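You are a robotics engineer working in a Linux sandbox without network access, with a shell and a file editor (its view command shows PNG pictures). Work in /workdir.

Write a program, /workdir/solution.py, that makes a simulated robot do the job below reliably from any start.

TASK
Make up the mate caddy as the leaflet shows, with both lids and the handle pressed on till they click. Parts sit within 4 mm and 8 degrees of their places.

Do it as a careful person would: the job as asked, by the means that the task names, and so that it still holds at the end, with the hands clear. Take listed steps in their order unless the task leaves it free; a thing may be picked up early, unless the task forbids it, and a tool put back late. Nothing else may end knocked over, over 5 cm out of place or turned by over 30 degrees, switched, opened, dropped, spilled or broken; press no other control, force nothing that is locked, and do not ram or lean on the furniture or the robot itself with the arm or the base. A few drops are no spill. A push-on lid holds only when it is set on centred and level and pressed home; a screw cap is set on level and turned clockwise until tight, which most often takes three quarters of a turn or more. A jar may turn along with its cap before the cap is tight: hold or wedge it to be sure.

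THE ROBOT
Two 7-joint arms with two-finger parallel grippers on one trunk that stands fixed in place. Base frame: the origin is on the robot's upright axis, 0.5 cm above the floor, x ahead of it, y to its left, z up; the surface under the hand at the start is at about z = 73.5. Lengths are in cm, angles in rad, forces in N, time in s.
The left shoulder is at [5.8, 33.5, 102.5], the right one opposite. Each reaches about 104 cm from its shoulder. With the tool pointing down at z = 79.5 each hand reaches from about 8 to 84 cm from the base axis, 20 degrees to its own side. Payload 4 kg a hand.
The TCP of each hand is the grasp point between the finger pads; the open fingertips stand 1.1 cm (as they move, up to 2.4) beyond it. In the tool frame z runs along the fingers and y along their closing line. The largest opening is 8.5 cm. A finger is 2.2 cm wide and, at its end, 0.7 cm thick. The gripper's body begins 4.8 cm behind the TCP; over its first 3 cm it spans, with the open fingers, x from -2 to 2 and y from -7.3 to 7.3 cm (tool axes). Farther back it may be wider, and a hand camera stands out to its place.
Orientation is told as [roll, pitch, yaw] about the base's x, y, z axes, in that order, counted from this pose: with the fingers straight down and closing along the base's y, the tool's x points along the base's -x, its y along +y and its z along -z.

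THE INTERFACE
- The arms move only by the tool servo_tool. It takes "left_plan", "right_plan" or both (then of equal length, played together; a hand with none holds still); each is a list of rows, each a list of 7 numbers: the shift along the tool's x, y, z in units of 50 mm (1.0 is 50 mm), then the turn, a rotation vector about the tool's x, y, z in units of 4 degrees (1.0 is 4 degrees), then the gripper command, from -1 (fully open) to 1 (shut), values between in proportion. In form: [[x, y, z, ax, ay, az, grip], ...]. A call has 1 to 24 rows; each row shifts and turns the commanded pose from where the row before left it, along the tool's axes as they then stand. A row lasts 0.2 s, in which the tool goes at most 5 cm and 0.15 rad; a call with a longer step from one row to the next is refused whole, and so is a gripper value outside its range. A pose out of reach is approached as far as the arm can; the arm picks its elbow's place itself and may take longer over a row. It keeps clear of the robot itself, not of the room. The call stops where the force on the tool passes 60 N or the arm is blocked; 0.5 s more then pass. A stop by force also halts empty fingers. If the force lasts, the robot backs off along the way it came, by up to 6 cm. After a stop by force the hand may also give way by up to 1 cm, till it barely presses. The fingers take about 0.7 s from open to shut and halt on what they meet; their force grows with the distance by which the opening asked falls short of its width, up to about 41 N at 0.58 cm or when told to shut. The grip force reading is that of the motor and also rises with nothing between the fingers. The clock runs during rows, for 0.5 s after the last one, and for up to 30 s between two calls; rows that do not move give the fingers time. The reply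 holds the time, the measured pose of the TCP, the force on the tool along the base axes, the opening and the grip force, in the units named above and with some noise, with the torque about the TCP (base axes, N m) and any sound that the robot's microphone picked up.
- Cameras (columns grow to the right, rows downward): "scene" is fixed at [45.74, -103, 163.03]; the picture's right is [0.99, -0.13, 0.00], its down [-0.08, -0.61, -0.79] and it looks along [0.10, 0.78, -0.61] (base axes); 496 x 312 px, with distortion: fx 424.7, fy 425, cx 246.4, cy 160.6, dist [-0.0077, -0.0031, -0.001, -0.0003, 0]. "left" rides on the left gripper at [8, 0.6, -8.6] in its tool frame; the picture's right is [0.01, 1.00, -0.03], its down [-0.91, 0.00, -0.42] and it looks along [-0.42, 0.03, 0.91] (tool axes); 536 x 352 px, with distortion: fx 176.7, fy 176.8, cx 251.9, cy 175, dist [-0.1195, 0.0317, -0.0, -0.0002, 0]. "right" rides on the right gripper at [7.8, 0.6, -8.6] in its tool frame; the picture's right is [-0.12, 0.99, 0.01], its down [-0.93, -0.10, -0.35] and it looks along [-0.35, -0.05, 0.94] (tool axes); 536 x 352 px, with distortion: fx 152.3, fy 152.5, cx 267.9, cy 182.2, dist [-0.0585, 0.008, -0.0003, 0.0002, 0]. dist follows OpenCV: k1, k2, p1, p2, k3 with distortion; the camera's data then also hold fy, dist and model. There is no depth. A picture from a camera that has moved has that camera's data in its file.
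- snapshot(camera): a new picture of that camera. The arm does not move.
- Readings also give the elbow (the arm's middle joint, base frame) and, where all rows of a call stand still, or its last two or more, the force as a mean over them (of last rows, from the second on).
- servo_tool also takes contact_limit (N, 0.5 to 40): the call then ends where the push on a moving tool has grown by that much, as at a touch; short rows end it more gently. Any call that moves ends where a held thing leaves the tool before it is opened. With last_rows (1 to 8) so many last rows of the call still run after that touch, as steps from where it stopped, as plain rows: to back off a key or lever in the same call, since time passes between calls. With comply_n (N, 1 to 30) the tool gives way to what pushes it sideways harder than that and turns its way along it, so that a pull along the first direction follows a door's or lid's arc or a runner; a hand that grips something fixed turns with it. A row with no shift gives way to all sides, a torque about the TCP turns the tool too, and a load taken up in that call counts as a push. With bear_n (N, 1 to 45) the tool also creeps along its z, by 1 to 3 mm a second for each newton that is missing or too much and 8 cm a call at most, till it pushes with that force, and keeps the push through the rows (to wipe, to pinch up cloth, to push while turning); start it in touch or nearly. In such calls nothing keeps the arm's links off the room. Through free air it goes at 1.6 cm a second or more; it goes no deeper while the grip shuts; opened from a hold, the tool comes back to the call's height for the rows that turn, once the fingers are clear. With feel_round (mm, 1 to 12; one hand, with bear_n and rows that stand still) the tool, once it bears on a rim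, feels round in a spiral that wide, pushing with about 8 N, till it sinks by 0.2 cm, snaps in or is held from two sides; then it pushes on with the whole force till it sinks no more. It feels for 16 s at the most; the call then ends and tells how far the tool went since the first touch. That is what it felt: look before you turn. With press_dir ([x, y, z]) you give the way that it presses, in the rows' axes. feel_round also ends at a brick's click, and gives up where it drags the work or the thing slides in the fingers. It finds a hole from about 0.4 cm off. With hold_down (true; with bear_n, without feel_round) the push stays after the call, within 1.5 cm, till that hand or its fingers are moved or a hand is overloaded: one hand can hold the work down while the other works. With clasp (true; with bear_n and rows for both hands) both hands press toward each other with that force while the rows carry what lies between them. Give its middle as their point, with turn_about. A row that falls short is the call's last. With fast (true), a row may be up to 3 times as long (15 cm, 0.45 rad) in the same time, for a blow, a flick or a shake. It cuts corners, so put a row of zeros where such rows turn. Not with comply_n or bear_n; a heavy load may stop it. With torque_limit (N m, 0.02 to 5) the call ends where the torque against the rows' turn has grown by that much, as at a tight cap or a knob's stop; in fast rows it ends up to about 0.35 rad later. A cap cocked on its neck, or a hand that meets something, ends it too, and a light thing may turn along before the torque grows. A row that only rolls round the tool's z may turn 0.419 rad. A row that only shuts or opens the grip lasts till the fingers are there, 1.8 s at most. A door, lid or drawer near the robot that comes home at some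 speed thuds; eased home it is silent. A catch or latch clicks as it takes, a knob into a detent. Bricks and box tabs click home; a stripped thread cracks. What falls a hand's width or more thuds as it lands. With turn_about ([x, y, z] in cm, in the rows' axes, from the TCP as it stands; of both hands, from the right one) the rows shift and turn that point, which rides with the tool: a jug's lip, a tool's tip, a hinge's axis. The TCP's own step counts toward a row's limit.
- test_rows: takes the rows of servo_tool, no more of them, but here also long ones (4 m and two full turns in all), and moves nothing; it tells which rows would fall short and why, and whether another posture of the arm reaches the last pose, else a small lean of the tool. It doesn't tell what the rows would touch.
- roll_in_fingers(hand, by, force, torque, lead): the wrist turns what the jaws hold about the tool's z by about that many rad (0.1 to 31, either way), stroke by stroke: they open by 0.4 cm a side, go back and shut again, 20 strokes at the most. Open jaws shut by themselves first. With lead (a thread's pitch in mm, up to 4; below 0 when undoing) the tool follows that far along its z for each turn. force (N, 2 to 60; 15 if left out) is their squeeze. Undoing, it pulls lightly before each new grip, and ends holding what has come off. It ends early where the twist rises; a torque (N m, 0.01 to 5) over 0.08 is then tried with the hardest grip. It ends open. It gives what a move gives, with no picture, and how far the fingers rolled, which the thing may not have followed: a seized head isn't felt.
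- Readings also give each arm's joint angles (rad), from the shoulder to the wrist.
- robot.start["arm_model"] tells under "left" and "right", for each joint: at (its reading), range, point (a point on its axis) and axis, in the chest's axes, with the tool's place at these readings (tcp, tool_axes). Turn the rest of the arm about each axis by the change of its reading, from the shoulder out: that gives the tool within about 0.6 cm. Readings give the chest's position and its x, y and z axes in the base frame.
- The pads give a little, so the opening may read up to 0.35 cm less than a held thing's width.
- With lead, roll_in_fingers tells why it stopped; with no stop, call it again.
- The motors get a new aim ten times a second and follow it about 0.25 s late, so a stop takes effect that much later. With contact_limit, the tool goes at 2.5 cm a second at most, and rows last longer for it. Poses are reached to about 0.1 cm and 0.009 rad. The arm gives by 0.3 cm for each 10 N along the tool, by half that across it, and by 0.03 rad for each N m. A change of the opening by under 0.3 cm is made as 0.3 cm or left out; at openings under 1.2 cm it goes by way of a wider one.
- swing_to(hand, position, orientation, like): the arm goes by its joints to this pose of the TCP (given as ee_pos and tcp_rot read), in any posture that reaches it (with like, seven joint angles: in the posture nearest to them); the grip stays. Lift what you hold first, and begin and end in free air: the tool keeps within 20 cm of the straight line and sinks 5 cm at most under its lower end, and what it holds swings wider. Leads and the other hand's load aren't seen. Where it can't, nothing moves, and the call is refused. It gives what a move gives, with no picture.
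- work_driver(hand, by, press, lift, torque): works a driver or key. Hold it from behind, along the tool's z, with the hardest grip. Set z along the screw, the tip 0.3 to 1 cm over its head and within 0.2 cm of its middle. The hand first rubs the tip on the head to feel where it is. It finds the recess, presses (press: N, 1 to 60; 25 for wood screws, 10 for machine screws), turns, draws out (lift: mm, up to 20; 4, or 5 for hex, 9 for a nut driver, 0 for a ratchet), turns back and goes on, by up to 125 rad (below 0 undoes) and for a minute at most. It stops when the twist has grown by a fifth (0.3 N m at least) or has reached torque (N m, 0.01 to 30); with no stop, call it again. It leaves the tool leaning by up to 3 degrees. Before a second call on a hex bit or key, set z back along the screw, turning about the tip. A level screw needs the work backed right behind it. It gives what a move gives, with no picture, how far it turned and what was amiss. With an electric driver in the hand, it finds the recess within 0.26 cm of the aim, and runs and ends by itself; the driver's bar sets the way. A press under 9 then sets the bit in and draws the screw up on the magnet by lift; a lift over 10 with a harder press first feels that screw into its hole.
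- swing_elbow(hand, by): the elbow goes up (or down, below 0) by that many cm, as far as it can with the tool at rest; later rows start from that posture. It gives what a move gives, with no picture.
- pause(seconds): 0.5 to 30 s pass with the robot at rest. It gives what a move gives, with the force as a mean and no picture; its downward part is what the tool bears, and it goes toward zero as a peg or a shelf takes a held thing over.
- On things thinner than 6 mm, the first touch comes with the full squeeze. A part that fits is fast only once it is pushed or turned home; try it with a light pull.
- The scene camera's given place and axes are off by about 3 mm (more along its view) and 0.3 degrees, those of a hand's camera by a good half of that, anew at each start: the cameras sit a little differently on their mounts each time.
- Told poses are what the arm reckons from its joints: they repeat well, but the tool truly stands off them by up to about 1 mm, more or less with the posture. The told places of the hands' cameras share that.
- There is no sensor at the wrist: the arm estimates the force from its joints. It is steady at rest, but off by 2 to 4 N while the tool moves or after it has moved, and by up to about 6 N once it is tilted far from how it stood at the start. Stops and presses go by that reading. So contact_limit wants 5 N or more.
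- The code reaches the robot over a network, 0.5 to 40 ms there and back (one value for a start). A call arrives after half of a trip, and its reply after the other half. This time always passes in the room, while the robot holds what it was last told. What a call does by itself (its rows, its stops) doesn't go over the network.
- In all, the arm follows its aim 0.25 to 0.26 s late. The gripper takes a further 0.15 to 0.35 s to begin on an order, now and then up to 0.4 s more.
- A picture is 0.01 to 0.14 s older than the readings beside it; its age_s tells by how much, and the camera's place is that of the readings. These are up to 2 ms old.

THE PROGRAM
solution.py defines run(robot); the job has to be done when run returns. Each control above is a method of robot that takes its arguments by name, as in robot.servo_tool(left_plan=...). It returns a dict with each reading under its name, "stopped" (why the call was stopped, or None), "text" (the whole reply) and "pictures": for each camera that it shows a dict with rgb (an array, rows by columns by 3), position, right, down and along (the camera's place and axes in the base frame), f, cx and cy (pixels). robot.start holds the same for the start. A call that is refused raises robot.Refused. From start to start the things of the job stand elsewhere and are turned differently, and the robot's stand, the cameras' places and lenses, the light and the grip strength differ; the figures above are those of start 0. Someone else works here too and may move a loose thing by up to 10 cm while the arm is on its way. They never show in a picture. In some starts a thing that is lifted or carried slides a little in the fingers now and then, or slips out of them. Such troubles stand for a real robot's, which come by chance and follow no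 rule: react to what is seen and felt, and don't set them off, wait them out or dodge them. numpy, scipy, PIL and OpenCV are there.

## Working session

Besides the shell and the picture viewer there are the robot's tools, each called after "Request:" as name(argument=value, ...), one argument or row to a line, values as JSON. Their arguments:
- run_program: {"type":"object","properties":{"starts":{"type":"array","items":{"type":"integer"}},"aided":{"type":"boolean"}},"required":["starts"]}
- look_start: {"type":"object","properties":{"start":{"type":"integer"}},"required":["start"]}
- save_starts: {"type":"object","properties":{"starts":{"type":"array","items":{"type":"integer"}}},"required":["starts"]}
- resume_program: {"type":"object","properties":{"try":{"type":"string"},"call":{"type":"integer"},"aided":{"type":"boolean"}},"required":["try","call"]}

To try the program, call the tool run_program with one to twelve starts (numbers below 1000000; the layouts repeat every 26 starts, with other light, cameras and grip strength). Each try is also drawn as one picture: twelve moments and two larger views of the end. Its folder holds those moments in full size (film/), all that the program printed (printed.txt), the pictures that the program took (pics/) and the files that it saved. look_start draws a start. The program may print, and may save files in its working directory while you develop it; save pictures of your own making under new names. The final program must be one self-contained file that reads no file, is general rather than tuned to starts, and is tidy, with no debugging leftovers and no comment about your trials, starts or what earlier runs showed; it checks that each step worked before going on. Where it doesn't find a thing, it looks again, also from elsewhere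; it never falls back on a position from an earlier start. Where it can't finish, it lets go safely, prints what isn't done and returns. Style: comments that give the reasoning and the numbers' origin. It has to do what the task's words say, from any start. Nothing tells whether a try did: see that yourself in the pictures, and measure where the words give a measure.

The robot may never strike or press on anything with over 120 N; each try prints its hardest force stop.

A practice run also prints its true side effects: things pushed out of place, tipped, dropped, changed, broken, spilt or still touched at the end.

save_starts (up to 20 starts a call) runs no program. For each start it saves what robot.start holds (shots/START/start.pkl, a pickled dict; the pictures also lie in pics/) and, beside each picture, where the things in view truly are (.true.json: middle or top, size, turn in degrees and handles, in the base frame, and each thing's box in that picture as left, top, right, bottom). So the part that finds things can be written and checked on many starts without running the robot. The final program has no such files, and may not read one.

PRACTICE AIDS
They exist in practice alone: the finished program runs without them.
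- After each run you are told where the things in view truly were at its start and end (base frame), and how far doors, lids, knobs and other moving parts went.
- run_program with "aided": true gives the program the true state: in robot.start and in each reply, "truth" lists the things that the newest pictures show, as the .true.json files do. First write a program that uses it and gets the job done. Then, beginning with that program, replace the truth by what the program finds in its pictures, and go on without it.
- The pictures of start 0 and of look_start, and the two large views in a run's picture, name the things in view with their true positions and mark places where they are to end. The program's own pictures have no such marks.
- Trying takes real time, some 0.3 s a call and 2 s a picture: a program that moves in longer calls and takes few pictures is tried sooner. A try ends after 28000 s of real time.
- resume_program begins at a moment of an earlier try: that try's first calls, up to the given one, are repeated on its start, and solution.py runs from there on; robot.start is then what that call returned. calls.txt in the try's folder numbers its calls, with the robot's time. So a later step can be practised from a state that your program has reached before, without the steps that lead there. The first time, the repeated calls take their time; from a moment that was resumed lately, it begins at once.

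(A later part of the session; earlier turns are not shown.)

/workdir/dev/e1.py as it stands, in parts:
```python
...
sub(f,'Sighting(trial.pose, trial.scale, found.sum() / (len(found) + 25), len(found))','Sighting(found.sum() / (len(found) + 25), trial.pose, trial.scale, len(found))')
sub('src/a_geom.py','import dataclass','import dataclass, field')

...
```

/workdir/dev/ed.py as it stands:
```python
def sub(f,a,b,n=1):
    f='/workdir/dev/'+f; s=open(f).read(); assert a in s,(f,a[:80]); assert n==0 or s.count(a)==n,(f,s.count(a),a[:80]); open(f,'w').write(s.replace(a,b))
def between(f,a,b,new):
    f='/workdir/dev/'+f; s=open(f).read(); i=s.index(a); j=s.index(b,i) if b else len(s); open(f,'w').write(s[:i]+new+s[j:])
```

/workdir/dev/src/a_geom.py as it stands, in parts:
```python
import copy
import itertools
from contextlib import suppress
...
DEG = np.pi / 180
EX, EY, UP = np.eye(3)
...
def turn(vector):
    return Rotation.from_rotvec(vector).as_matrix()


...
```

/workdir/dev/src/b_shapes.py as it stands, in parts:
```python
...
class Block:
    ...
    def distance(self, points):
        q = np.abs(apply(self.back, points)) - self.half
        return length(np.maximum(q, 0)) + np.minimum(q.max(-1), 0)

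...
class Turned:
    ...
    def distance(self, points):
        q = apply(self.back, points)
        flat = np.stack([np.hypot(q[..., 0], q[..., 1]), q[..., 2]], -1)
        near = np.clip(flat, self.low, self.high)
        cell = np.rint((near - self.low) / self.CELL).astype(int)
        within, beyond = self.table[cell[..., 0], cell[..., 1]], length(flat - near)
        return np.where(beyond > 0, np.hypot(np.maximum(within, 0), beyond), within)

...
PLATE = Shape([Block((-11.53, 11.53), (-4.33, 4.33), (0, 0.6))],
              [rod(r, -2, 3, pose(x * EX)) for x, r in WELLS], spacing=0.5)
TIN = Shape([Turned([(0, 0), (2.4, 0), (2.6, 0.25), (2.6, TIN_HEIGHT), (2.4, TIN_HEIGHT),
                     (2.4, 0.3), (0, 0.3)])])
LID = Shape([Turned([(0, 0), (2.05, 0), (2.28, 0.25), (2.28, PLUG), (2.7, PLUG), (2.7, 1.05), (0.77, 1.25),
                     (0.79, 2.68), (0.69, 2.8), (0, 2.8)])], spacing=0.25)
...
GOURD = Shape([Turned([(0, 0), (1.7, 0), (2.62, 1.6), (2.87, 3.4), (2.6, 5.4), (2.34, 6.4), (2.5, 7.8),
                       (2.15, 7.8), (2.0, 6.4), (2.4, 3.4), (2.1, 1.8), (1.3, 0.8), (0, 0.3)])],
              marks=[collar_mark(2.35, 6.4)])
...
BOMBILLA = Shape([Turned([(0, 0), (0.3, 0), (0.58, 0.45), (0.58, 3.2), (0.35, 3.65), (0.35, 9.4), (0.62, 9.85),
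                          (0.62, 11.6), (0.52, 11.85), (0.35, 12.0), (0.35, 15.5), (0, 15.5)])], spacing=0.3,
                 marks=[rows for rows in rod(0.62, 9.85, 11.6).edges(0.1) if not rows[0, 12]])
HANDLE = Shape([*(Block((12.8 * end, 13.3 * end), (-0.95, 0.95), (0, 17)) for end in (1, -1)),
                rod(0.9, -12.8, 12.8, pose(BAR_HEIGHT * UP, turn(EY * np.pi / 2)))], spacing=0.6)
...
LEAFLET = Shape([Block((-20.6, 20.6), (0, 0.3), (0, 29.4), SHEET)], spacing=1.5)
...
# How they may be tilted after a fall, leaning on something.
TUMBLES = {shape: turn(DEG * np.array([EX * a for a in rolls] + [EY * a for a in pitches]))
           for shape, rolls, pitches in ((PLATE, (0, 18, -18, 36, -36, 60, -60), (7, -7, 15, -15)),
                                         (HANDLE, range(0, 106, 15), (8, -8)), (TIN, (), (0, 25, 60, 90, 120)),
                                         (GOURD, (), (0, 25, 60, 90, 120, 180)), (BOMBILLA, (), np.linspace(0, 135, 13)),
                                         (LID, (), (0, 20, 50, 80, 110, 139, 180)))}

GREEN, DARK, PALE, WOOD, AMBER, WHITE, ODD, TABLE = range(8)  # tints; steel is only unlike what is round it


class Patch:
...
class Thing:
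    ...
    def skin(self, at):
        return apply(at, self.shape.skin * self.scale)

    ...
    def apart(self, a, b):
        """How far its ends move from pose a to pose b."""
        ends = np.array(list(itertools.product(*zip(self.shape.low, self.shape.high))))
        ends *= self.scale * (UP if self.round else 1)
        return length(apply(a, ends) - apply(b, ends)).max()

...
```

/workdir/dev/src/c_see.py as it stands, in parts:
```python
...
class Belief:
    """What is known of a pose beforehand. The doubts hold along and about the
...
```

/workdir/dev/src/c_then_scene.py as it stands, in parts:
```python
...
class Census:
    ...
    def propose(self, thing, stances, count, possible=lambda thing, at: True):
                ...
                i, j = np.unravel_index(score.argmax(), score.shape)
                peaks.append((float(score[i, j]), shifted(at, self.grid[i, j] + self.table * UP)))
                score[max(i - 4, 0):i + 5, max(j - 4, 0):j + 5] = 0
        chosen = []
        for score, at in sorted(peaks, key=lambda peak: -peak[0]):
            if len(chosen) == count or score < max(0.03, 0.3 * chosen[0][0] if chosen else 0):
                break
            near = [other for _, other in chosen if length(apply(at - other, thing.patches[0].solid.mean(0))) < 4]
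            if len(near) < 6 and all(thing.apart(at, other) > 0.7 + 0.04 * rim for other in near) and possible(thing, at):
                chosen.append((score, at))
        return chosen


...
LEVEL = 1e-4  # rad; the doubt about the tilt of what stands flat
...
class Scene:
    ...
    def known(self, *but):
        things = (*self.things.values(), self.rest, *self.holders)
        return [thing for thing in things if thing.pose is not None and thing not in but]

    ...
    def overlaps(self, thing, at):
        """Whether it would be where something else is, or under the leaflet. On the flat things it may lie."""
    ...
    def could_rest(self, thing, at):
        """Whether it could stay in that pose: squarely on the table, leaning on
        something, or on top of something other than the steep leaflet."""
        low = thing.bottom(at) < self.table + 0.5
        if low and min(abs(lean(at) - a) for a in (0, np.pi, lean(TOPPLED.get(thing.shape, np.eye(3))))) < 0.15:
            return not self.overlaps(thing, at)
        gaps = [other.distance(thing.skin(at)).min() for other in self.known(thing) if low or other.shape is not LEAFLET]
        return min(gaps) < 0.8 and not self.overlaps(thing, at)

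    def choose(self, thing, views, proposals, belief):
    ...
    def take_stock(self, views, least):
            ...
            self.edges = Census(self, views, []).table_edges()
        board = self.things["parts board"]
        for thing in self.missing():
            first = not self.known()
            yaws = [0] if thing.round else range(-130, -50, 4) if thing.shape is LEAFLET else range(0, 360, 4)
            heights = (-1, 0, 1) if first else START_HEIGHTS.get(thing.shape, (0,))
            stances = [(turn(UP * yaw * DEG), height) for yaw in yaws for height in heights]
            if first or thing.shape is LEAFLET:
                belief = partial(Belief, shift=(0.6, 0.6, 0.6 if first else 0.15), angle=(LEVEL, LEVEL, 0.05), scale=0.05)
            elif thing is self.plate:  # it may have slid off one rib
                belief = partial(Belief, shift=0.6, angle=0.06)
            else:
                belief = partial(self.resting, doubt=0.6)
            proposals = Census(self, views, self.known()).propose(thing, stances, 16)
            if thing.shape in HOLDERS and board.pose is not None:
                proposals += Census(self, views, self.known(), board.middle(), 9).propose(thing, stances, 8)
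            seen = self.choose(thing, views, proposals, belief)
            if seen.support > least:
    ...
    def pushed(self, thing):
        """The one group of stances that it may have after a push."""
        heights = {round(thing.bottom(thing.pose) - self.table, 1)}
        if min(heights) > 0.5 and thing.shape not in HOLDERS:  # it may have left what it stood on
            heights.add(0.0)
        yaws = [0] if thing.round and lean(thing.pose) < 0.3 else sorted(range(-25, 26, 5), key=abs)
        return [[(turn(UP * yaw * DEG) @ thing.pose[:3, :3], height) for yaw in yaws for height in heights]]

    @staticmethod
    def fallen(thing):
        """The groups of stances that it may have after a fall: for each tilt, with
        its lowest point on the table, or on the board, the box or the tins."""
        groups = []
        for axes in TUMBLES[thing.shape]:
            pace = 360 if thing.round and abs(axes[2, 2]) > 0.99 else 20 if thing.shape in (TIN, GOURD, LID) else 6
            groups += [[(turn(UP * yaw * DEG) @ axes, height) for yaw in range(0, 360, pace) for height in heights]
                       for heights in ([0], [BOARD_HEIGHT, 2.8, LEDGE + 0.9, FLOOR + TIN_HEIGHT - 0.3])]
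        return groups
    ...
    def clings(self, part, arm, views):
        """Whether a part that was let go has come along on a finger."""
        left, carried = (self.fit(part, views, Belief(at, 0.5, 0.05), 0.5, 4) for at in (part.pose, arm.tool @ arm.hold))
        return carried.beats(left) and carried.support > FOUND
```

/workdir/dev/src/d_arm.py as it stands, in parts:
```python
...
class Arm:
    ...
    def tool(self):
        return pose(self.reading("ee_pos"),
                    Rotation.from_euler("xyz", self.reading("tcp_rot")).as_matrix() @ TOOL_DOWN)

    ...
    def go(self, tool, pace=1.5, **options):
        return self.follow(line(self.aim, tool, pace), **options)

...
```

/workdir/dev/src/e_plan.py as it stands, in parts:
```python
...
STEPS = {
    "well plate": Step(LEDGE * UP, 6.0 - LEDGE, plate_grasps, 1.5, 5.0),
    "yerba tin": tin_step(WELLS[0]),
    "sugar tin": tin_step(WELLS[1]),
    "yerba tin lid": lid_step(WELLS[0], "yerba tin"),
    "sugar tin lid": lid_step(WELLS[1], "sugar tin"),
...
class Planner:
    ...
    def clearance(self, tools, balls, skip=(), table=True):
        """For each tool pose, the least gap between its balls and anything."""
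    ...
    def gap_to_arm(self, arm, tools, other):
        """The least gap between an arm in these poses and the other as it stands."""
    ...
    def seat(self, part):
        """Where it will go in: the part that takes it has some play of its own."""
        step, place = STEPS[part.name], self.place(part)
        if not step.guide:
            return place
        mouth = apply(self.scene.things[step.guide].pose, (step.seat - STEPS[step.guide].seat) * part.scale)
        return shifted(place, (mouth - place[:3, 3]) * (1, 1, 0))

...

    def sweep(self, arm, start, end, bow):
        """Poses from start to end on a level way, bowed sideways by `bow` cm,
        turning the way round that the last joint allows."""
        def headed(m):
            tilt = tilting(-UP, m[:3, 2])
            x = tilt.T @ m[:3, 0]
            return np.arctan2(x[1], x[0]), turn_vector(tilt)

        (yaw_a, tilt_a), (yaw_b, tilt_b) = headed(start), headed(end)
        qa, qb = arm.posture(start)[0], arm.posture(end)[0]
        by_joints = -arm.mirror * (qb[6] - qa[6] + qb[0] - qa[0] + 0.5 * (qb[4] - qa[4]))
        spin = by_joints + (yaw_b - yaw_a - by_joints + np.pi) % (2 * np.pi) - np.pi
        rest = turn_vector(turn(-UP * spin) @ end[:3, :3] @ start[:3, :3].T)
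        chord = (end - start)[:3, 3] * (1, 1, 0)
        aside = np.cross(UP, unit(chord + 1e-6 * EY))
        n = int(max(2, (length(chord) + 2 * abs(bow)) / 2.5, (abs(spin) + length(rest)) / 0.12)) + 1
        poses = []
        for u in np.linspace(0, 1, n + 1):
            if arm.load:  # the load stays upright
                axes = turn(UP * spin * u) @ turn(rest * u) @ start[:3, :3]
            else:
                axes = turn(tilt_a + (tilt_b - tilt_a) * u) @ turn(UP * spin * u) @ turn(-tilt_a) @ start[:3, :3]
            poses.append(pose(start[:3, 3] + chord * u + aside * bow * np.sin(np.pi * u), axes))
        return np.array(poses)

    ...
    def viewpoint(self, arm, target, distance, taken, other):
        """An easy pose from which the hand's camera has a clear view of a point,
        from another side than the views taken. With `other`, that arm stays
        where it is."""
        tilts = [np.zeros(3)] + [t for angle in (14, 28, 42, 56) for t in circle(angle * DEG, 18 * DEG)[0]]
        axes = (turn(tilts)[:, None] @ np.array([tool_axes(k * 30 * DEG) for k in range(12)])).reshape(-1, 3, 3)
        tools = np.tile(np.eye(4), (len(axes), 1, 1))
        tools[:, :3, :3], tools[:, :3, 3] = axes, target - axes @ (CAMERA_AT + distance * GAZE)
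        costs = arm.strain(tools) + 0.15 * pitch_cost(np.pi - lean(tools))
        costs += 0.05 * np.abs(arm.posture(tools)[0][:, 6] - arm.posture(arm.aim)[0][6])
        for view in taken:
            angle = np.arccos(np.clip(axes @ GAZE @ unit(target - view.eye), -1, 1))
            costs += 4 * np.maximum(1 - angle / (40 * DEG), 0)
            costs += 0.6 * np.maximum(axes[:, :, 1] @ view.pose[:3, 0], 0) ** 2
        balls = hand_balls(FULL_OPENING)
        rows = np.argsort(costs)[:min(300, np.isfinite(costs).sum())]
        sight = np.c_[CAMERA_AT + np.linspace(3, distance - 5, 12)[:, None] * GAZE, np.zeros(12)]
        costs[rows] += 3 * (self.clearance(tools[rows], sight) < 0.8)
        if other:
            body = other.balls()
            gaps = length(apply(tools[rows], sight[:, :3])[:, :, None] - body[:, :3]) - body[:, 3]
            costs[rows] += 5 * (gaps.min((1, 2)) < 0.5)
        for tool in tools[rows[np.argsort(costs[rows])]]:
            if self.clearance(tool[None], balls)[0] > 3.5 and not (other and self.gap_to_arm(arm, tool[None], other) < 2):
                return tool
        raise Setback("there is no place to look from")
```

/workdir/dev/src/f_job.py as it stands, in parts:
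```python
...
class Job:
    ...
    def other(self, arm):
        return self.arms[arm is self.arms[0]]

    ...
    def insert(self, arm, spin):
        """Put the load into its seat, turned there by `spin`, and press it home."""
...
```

```bash
cd /workdir/dev && python sum.py 028 14; grep -c "load \[.*BIGERR" ../runs/02[3-8]*/printed.txt | grep -v ":0"; grep "load \[243\] sugar tin lid\|load \[327\] bombilla" ../runs/02[3-7]*/printed.txt | cut -c1-150; grep -v "^   #" ../runs/024_start56/printed.txt | grep -n "BIGERR\|^SURVEY\|^[a-z][a-z ]*: \|MOVED" | head -24 | cut -c1-160
```

```text
### 028_start62 ['The caddy is made up.', 'END real 1161 cpu 121'] {} {}
### 028_start79 ['The caddy is made up.', 'END real 1100 cpu 118'] {} {}
### 028_start84 ['The caddy is made up.', 'END real 1183 cpu 121'] {} {}
    #98 220.9 servo_t r n=1 [ … stopped in row 1 (right hand): the held thing left the tool; the commanded pose is now the measured one
### 028_start85 ['The caddy is made up.', 'END real 1153 cpu 123'] {} {'yerba tin lid': 0.27}
    load [116] bombilla: 0.27(162)/0.35 d 0.95 err [0.21 0.44 0.72] lean 1.0/0 BIGERR cpu 0.2
    load [118] bombilla: 0.27(152)/0.31 d 0.29 err [-0.06 0.39 0.75] lean 0.7/1 BIGERR cpu 0.3
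    load [120] bombilla: 0.32(152)/0.37 d 0.16 err [-0.08 0.27 0.62] lean 0.4/2 BIGERR cpu 0.2
### 028_start86 ['The caddy is made up.', 'END real 1171 cpu 127'] {} {}
    MOVED sugar tin lid [51.1, -10.4, 76.3] -156.0 0 -> [52.7, -9.4, 76.3] -157.0 0
    MOVED sugar tin lid [52.7, -9.4, 76.3] -157.0 0 -> [57.0, -6.5, 76.3] -161.0 0
   sugar tin lid: it has been moved
### 028_start87 ['The caddy is made up.', 'END real 1405 cpu 167'] {} {}
    MOVED yerba tin [56.4, 20.5, 78.5] -55.0 0 -> [60.6, 16.5, 78.5] -55.0 0
   yerba tin: it has been moved
### 028_start88 ['The caddy is made up.', 'END real 1268 cpu 142'] {} {}
    MOVED yerba tin lid [41.9, -36.7, 75.1] 24.0 0 -> [40.3, -37.7, 75.1] 24.0 0
    MOVED yerba tin lid [40.3, -37.7, 75.1] 24.0 0 -> [35.2, -40.7, 75.1] 24.0 0
    track [70] yerba tin lid: UNSEEN -0.00(334)/0.06 d 0.00 err [ 6.7 3.89 -0.17] lean 0.0/0 BIGERR cpu 0.3
   yerba tin lid: it isn't where it was
    RECOVER [74] yerba tin lid: 0.00(642)/0.43 d 7.79 err [-0. -0.04 -0.22] lean 0.9/0 cpu 2.6
    RECOVER [78] yerba tin lid: 0.40(1386)/0.40 d 0.10 err [-0. -0.01 -0.13] lean 0.9/0 cpu 4.5
### 028_start89 ['The caddy is made up.', 'END real 1293 cpu 145'] {'bombilla': 2, 'caddy handle': 2} {}
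   bombilla: it leans in its tube
### 028_start90 ['The caddy is made up.', 'END real 1550 cpu 260'] {} {}
    #440 669.6 servo_t r n=24 … stopped in row 6 (right hand): the held thing left the tool; the commanded pose is now the measured one
   caddy handle: it slipped out of the fingers
    RECOVER [146] caddy handle: 0.00(1008)/0.28 d 26.10 err [-0.09 0.02 0.15] lean 91.3/90 dyaw -0.4 cpu 39.4
    RECOVER [150] caddy handle: 0.29(2145)/0.29 d 0.30 err [-0.06 -0.03 0.02] lean 90.4/90 dyaw -0.4 cpu 67.3
   == set_down caddy handle
### 028_start91 ['The caddy is made up.', 'END real 1414 cpu 193'] {'well plate': 2} {}
    #121 230.1 servo_t l n=3 … stopped in row 3 (left hand): the held thing left the tool; the commanded pose is now the measured one
   well plate: it slipped out of the fingers
    RECOVER [45] well plate: 0.03(1217)/0.55 d 6.11 err [0. 0.07 0.14] lean 10.6/11 dyaw 0.3 cpu 20.5
    RECOVER [49] well plate: 0.41(2005)/0.52 d 0.07 err [-0. 0.07 0.1 ] lean 10.5/11 dyaw 0.2 cpu 40.6
### 028_start92 ['The caddy is made up.', 'END real 1566 cpu 252'] {'bombilla': 2} {}
    #99 207.9 servo_t l n=24 … stopped in row 24 (left hand): the held thing left the tool; the commanded pose is now the measured one
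   well plate: it slipped out of the fingers
    RECOVER [36] well plate: 0.03(1425)/0.49 d 2.73 err [-0.11 -0.08 0.09] lean 0.2/0 dyaw -0.4 cpu 22.4
    RECOVER [40] well plate: 0.35(2967)/0.47 d 0.03 err [-0.1 -0.08 0.06] lean 0.2/0 dyaw -0.4 cpu 77.0
   bombilla: it leans in its tube
### 028_start93 ['The caddy is made up.', 'END real 1161 cpu 129'] {} {}
../runs/024_start48/printed.txt:3
../runs/024_start56/printed.txt:32
../runs/026_start64/printed.txt:1
../runs/027_start79/printed.txt:10
../runs/028_start85/printed.txt:3
../runs/024_start56/printed.txt:      load [243] sugar tin lid: -0.00(345)/0.12 d 1.70 err [ -0.93   0.56 -10.57] lean 4.9/10 BIGERR cpu 0.3
../runs/024_start56/printed.txt:      load [327] bombilla: 0.08(175)/0.16 d 1.93 err [-1.41 -1.21 -2.77] lean 4.8/4 BIGERR cpu 0.2
../runs/026_start62/printed.txt:      load [243] sugar tin lid: 0.42(224)/0.44 d 0.13 err [0.02 0.04 0.12] lean 0.4/0 cpu 0.3
1:SURVEY table 74.33 scale 0.964
16:      side [19] caddy handle: 0.02(263)/0.28 d 3.91 err [ 2.77  2.05 -1.27] lean 0.0/0 dyaw -0.9 BIGERR cpu 0.3
17:      side [19] bombilla: 0.06(152)/0.30 d 2.00 err [ 1.25  1.52 -0.14] lean 0.0/0 BIGERR cpu 0.2
21:      side [21] bombilla: 0.31(157)/0.33 d 0.00 err [ 1.25  1.52 -0.14] lean 0.0/0 BIGERR cpu 0.0
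25:      side [23] sugar tin: 0.09(180)/0.27 d 3.19 err [ 1.03  3.09 -0.13] lean 0.0/0 BIGERR cpu 0.2
27:      side [23] bombilla: 0.30(157)/0.33 d 0.00 err [ 1.25  1.52 -0.14] lean 0.0/0 BIGERR cpu 0.0
29:      MOVED ribbed rest [75.9, 30.0, 75.3] -87.0 0 -> [75.9, 29.4, 75.3] -87.0 0
34:      side [27] bombilla: 0.29(157)/0.32 d 0.00 err [ 1.25  1.52 -0.14] lean 0.0/0 BIGERR cpu 0.0
38:      side [29] bombilla: 0.29(157)/0.33 d 0.00 err [ 1.25  1.52 -0.14] lean 0.0/0 BIGERR cpu 0.0
48:      side [33] bombilla: 0.29(157)/0.32 d 0.00 err [ 1.25  1.52 -0.14] lean 0.0/0 BIGERR cpu 0.0
52:      side [35] bombilla: 0.30(157)/0.33 d 0.00 err [ 1.25  1.52 -0.14] lean 0.0/0 BIGERR cpu 0.0
56:      side [37] bombilla: 0.28(157)/0.32 d 0.00 err [ 1.25  1.52 -0.14] lean 0.0/0 BIGERR cpu 0.0
62:      side [41] bombilla: 0.30(157)/0.33 d 0.00 err [ 1.25  1.52 -0.14] lean 0.0/0 BIGERR cpu 0.0
67:      side [43] bombilla: 0.31(157)/0.33 d 0.00 err [ 1.25  1.52 -0.14] lean 0.0/0 BIGERR cpu 0.0
77:      side [47] bombilla: 0.30(157)/0.33 d 0.00 err [ 1.25  1.52 -0.14] lean 0.0/0 BIGERR cpu 0.0
78:      track [47] sugar tin: 0.18(300)/0.15 d 0.09 err [ 0.94  3.11 -0.12] lean 0.0/0 BIGERR cpu 0.2
81:      side [49] bombilla: 0.29(157)/0.33 d 0.00 err [ 1.25  1.52 -0.14] lean 0.0/0 BIGERR cpu 0.0
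82:      track [49] sugar tin: 0.17(256)/0.18 d 0.10 err [ 1.04  3.09 -0.14] lean 0.0/0 BIGERR cpu 0.2
85:      side [51] bombilla: 0.31(157)/0.34 d 0.00 err [ 1.25  1.52 -0.14] lean 0.0/0 BIGERR cpu 0.0
89:      side [53] bombilla: 0.30(157)/0.34 d 0.00 err [ 1.25  1.52 -0.14] lean 0.0/0 BIGERR cpu 0.0
91:sugar tin: it has been moved
95:      side [55] bombilla: 0.31(157)/0.33 d 0.00 err [ 1.25  1.52 -0.14] lean 0.0/0 BIGERR cpu 0.0
99:      side [57] bombilla: 0.30(157)/0.33 d 0.00 err [ 1.25  1.52 -0.14] lean 0.0/0 BIGERR cpu 0.0
103:      side [59] bombilla: 0.29(157)/0.33 d 0.00 err [ 1.25  1.52 -0.14] lean 0.0/0 BIGERR cpu 0.0
```

```bash
cd /workdir/runs; grep -n -B7 -A9 "#98 " 028_start84/printed.txt | cut -c1-200; cd ../dev; cat src/*.py > /tmp/final.py; awk 'length>120{print FILENAME": "FNR": "length}' src/*.py; python - <<'E'
import ast,re,collections
s=open('/tmp/final.py').read(); t=ast.parse(s)
loads=collections.Counter()
for n in ast.walk(t):
    if isinstance(n,ast.Name) and isinstance(n.ctx,ast.Load): loads[n.id]+=1
    if isinstance(n,ast.Attribute) and isinstance(n.ctx,ast.Load): loads[n.attr]+=1
for n in ast.walk(t):
    if isinstance(n,(ast.FunctionDef,ast.ClassDef)) and not loads[n.name] and not n.name.startswith('__'): print('unused def',n.name)
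    if isinstance(n,ast.Attribute) and isinstance(n.ctx,ast.Store) and not loads[n.attr]: print('unused attr',n.attr)
    if isinstance(n,ast.alias) and not loads[n.asname or n.name]: print('unused import',n.name)
    if isinstance(n,ast.Name) and isinstance(n.ctx,ast.Store) and not loads[n.id] and n.id!='_': print('unused name',n.id)
    if isinstance(n,ast.FunctionDef):
        L={m.id for m in ast.walk(n) if isinstance(m,ast.Name) and isinstance(m.ctx,ast.Load)}
        S={m.id for m in ast.walk(n) if isinstance(m,ast.Name) and isinstance(m.ctx,ast.Store)}|{a.arg for a in n.args.args}
        if S-L-{'_'}: print('local',n.name,S-L-{'_'})
E
```

```text
81-      side [28] bombilla: 0.04(29)/0.06 d 0.00 err [-0.02 -0.01 -0.06] lean 0.0/0 cpu 0.0
82-      track [28] well plate: 0.52(629)/0.52 d 0.07 err [-0.04 -0.02  0.03] lean 0.0/0 dyaw -0.4 cpu 0.4
83-   #93 215.2 servo_t r n=1 [71.86, 11.86, 81.58] F [-0.7, 2.2, 0.4] w 3.08 q [0.8, 1.1, 0.1, 0.9, 0.3, 0.7, -0.8] 
84-   #94 217.4 servo_t r n=8 cont=7 [73.86, 12.04, 78.13] F [-0.6, 1.6, -0.6] w 3.08 q [0.7, 1.2, 0.1, 0.8, 0.3, 0.7, -0.8] 
85-   #95 218.1 servo_t r n=1 [73.85, 12.06, 78.15] F [-0.7, 1.6, -0.5] w 3.08 q [0.7, 1.2, 0.1, 0.8, 0.3, 0.7, -0.8] 
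86-      side [30] bombilla: 0.02(28)/0.04 d 0.00 err [-0.02 -0.01 -0.06] lean 0.0/0 cpu 0.0
87-      track [30] well plate: 0.50(526)/0.50 d 0.05 err [-0.04 -0.06  0.06] lean 0.0/0 dyaw -0.3 cpu 0.5
88:   #98 220.9 servo_t r n=1 [73.85, 12.09, 78.16] F [-0.7, 1.7, -0.8] w 1.96 q [0.7, 1.2, 0.1, 0.8, 0.3, 0.7, -0.8] stopped in row 1 (right hand): the held thing left the tool; the commanded pose is
89-   #99 222.1 servo_t r n=1 [73.82, 12.06, 78.19] F [-0.9, 1.6, -0.6] w 1.84 q [0.7, 1.2, 0.1, 0.8, 0.3, 0.7, -0.8] 
90-   #100 223.2 servo_t r n=3 [73.79, 12.12, 80.15] F [-1.8, 2.6, 1.2] w 1.84 q [0.7, 1.2, 0.1, 0.8, 0.3, 0.8, -0.8] 
91-   #101 223.9 servo_t r n=1 [73.8, 12.07, 80.2] F [-2.3, 2.3, 1.7] w 1.84 q [0.7, 1.2, 0.1, 0.8, 0.3, 0.8, -0.8] 
92-      load [32] well plate: 0.49(517)/0.50 d 0.35 err [-0.05 -0.09  0.08] lean 2.0/3 dyaw -0.4 cpu 0.5
93-== insert well plate
94-   #104 230.5 servo_t r n=24 [71.34, -12.18, 83.73] F [-1.5, 2.5, 1.1] w 1.84 q [-0.2, 1.1, -0.8, 1.2, 0.3, 0.8, 0.9] 
95-   #105 233.0 servo_t r n=10 [70.39, -21.91, 85.43] F [-0.1, 2.5, -0.5] w 1.84 q [-0.3, 1.2, -0.9, 0.8, 0.4, 1.3, 1.4] 
96-   #106 235.5 swing_e r n=0 [70.4, -21.91, 85.42] F [-1.8, 2.3, -1.1] w 1.84 q [-0.1, 1.1, -0.1, 0.9, -0.4, 1.3, 1.8] right hand out of reach, approached as far as the arm can: row 1
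97-   #107 236.2 servo_t r n=1 [70.41, -21.93, 85.4] F [-1.7, 2.4, -1.1] w 1.84 q [-0.1, 1.1, -0.1, 0.9, -0.4, 1.3, 1.8] 
src/b_shapes.py: 204: 121
src/c_then_scene.py: 96: 122
src/c_then_scene.py: 200: 121
src/c_then_scene.py: 227: 122
src/c_then_scene.py: 384: 121
src/e_plan.py: 421: 122
local plate_grasps {'toppled'}
unused def run
local sweep {'self'}
```

View /workdir/runs/028_start90/film.png

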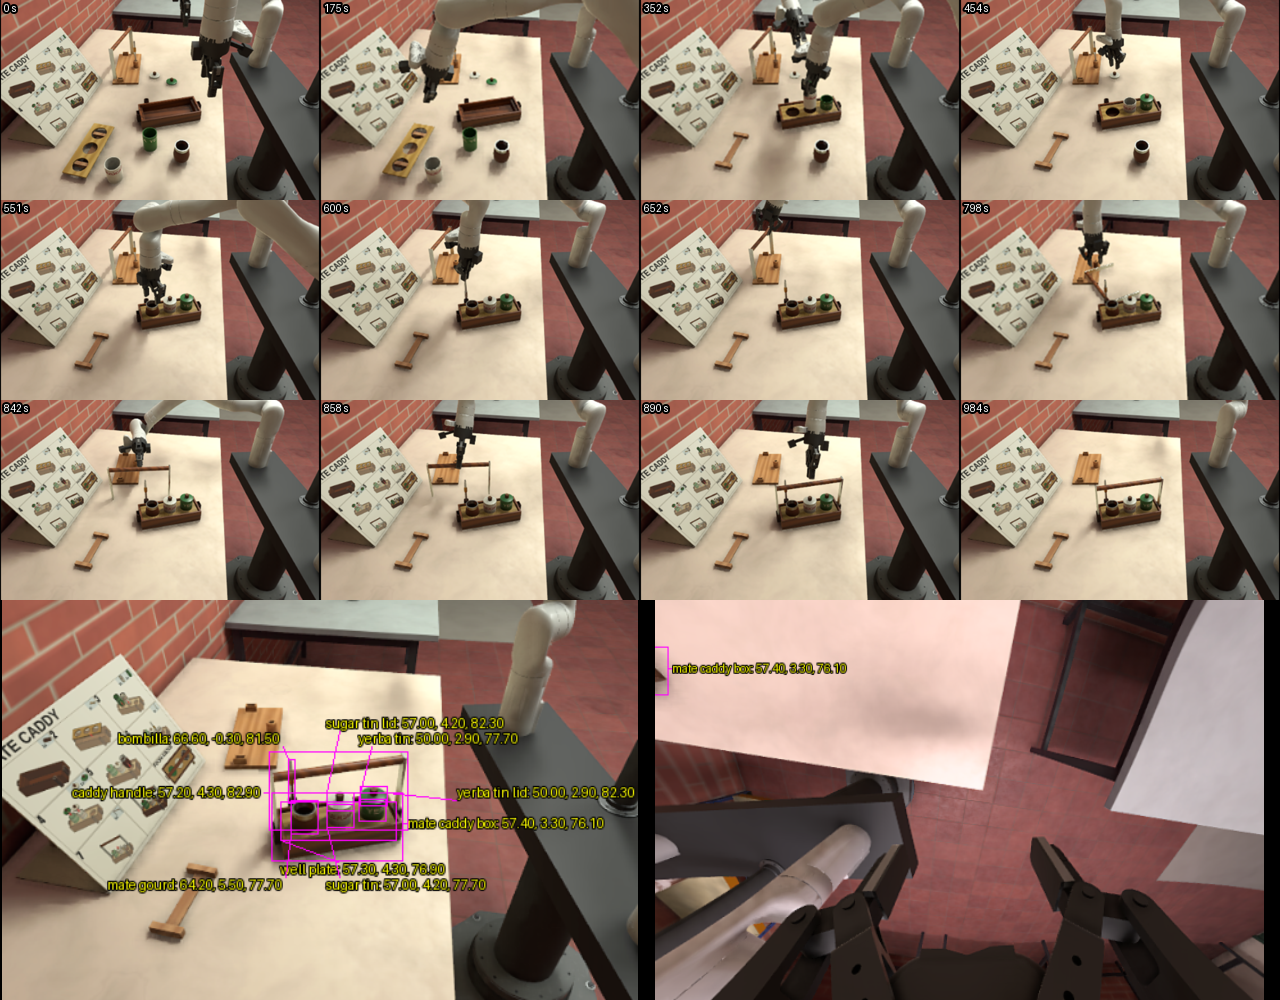

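```bash
cd /workdir/dev; cat > /tmp/e7.py <<'E'
import sys; sys.path.insert(0,'/workdir/dev')
from ed import *
sub('src/a_geom.py','import copy\n','''"""Makes up the mate caddy as its leaflet shows.

The hands' cameras first look over the table. Each thing is found by its colours
and then placed exactly by fitting a model of it to the edges in the pictures;
the same fit gives the table's height, the set's size and the cameras' errors.

Then the parts go in one by one, in the leaflet's order (see STEPS). For each,
the arm and the grasp are chosen that serve both where it stands and at its seat.
It is looked at just before it is taken, in the fingers, over its seat and after
it is let go. It is lowered till it touches; the lids and the handle are then
pressed till they are heard to click. A part that was moved, has slipped or
doesn't sit right is looked for again and its step begun afresh.
"""

import copy
''')
between('src/b_shapes.py','TUMBLES = ','GREEN, DARK','''TUMBLES = {shape: turn(DEG * np.array([EX * a for a in rolls] + [EY * a for a in pitches]))
           for shape, rolls, pitches in ((PLATE, (0, 18, -18, 36, -36, 60, -60), (7, -7, 15, -15)),
                                         (HANDLE, range(0, 106, 15), (8, -8)),
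                                         (TIN, (), (0, 25, 60, 90, 120)),
                                         (GOURD, (), (0, 25, 60, 90, 120, 180)),
                                         (BOMBILLA, (), np.linspace(0, 135, 13)),
                                         (LID, (), (0, 20, 50, 80, 110, 139, 180)))}

''')
sub('src/c_then_scene.py','''            if len(near) < 6 and all(thing.apart(at, other) > 0.7 + 0.04 * rim for other in near) and possible(thing, at):
''','''            distinct = len(near) < 6 and all(thing.apart(at, other) > 0.7 + 0.04 * rim for other in near)
            if distinct and possible(thing, at):
''')
sub('src/c_then_scene.py','''angle=(LEVEL, LEVEL, 0.05), scale=0.05)''','''angle=(LEVEL, LEVEL, 0.05),
                                 scale=0.05)''')
sub('src/c_then_scene.py','''        gaps = [other.distance(thing.skin(at)).min() for other in self.known(thing) if low or other.shape is not LEAFLET]
        return min(gaps) < 0.8 and not self.overlaps(thing, at)
''','''        props = [other for other in self.known(thing) if low or other.shape is not LEAFLET]
        return min(other.distance(thing.skin(at)).min() for other in props) < 0.8 and not self.overlaps(thing, at)
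''')
sub('src/c_then_scene.py','''Belief(at, 0.5, 0.05), 0.5, 4) for at in (part.pose, arm.tool @ arm.hold))''','''Belief(at, 0.5, 0.05), 0.5, 4)
                         for at in (part.pose, arm.tool @ arm.hold))''')
sub('src/e_plan.py','''            if self.clearance(tool[None], balls)[0] > 3.5 and not (other and self.gap_to_arm(arm, tool[None], other) < 2):
''','''            crowded = other and self.gap_to_arm(arm, tool[None], other) < 2
            if not crowded and self.clearance(tool[None], balls)[0] > 3.5:
''')
sub('src/e_plan.py','''    def sweep(self, arm, start, end, bow):''','''    @staticmethod
    def sweep(arm, start, end, bow):''')
E
python /tmp/e7.py; awk 'length>120{print FILENAME": "FNR": "length}' src/*.py; for f in src/*.py; do echo $f; tail -3 $f | cat -A | cut -c1-60; head -2 $f | cut -c1-40; done; ls ../runs/028_start90; tail -5 ../runs/028_start90/calls.txt; grep -i -m3 "snap " ../runs/028_start90/printed.txt | cut -c100-400
```

```text
src/a_geom.py
    return radius * np.c_[np.cos(a), np.sin(a), 0 * a], np.c
$
$
"""Makes up the mate caddy as its leafle

src/b_shapes.py
$
$
$
# --------------------------------------
# Shapes. One model serves for seeing a 
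src/c_see.py
            view.take_trim()$
$
$
# --------------------------------------
# Seeing. Colours tell roughly where a t
src/c_then_scene.py
        return carried.beats(left) and carried.support > FOU
$
$
# --------------------------------------
# What is where
src/d_arm.py
                self.moved(self.link.call("swing_elbow", han
$
$
# --------------------------------------
# The arms
src/e_plan.py
        raise Setback("there is no place to look from")$
$
$
# --------------------------------------
# Planning: grasps, ways and viewpoints
src/f_job.py
$
def run(robot):$
    Job(robot).work()$
# --------------------------------------
# The job
calls.txt
film
film.png
log.pkl
pics
printed.txt
solution.py
589 970.5 s snapshot
590 977.7 s servo_tool
591 980.4 s swing_to
592 983.4 s swing_to
593 984.5 s servo_tool
```

```bash
cd /workdir/dev; cat src/*.py > ../solution.py; cd ..; python -c "import solution; print('ok')"; grep -n -i "truth\|pickle\|open(\|start [0-9]\|TODO\|debug" solution.py; rm -rf __pycache__; md5sum solution.py
```

```text
ok
1d62f30b422b0da7b599219e5c20f1ef  solution.py
```

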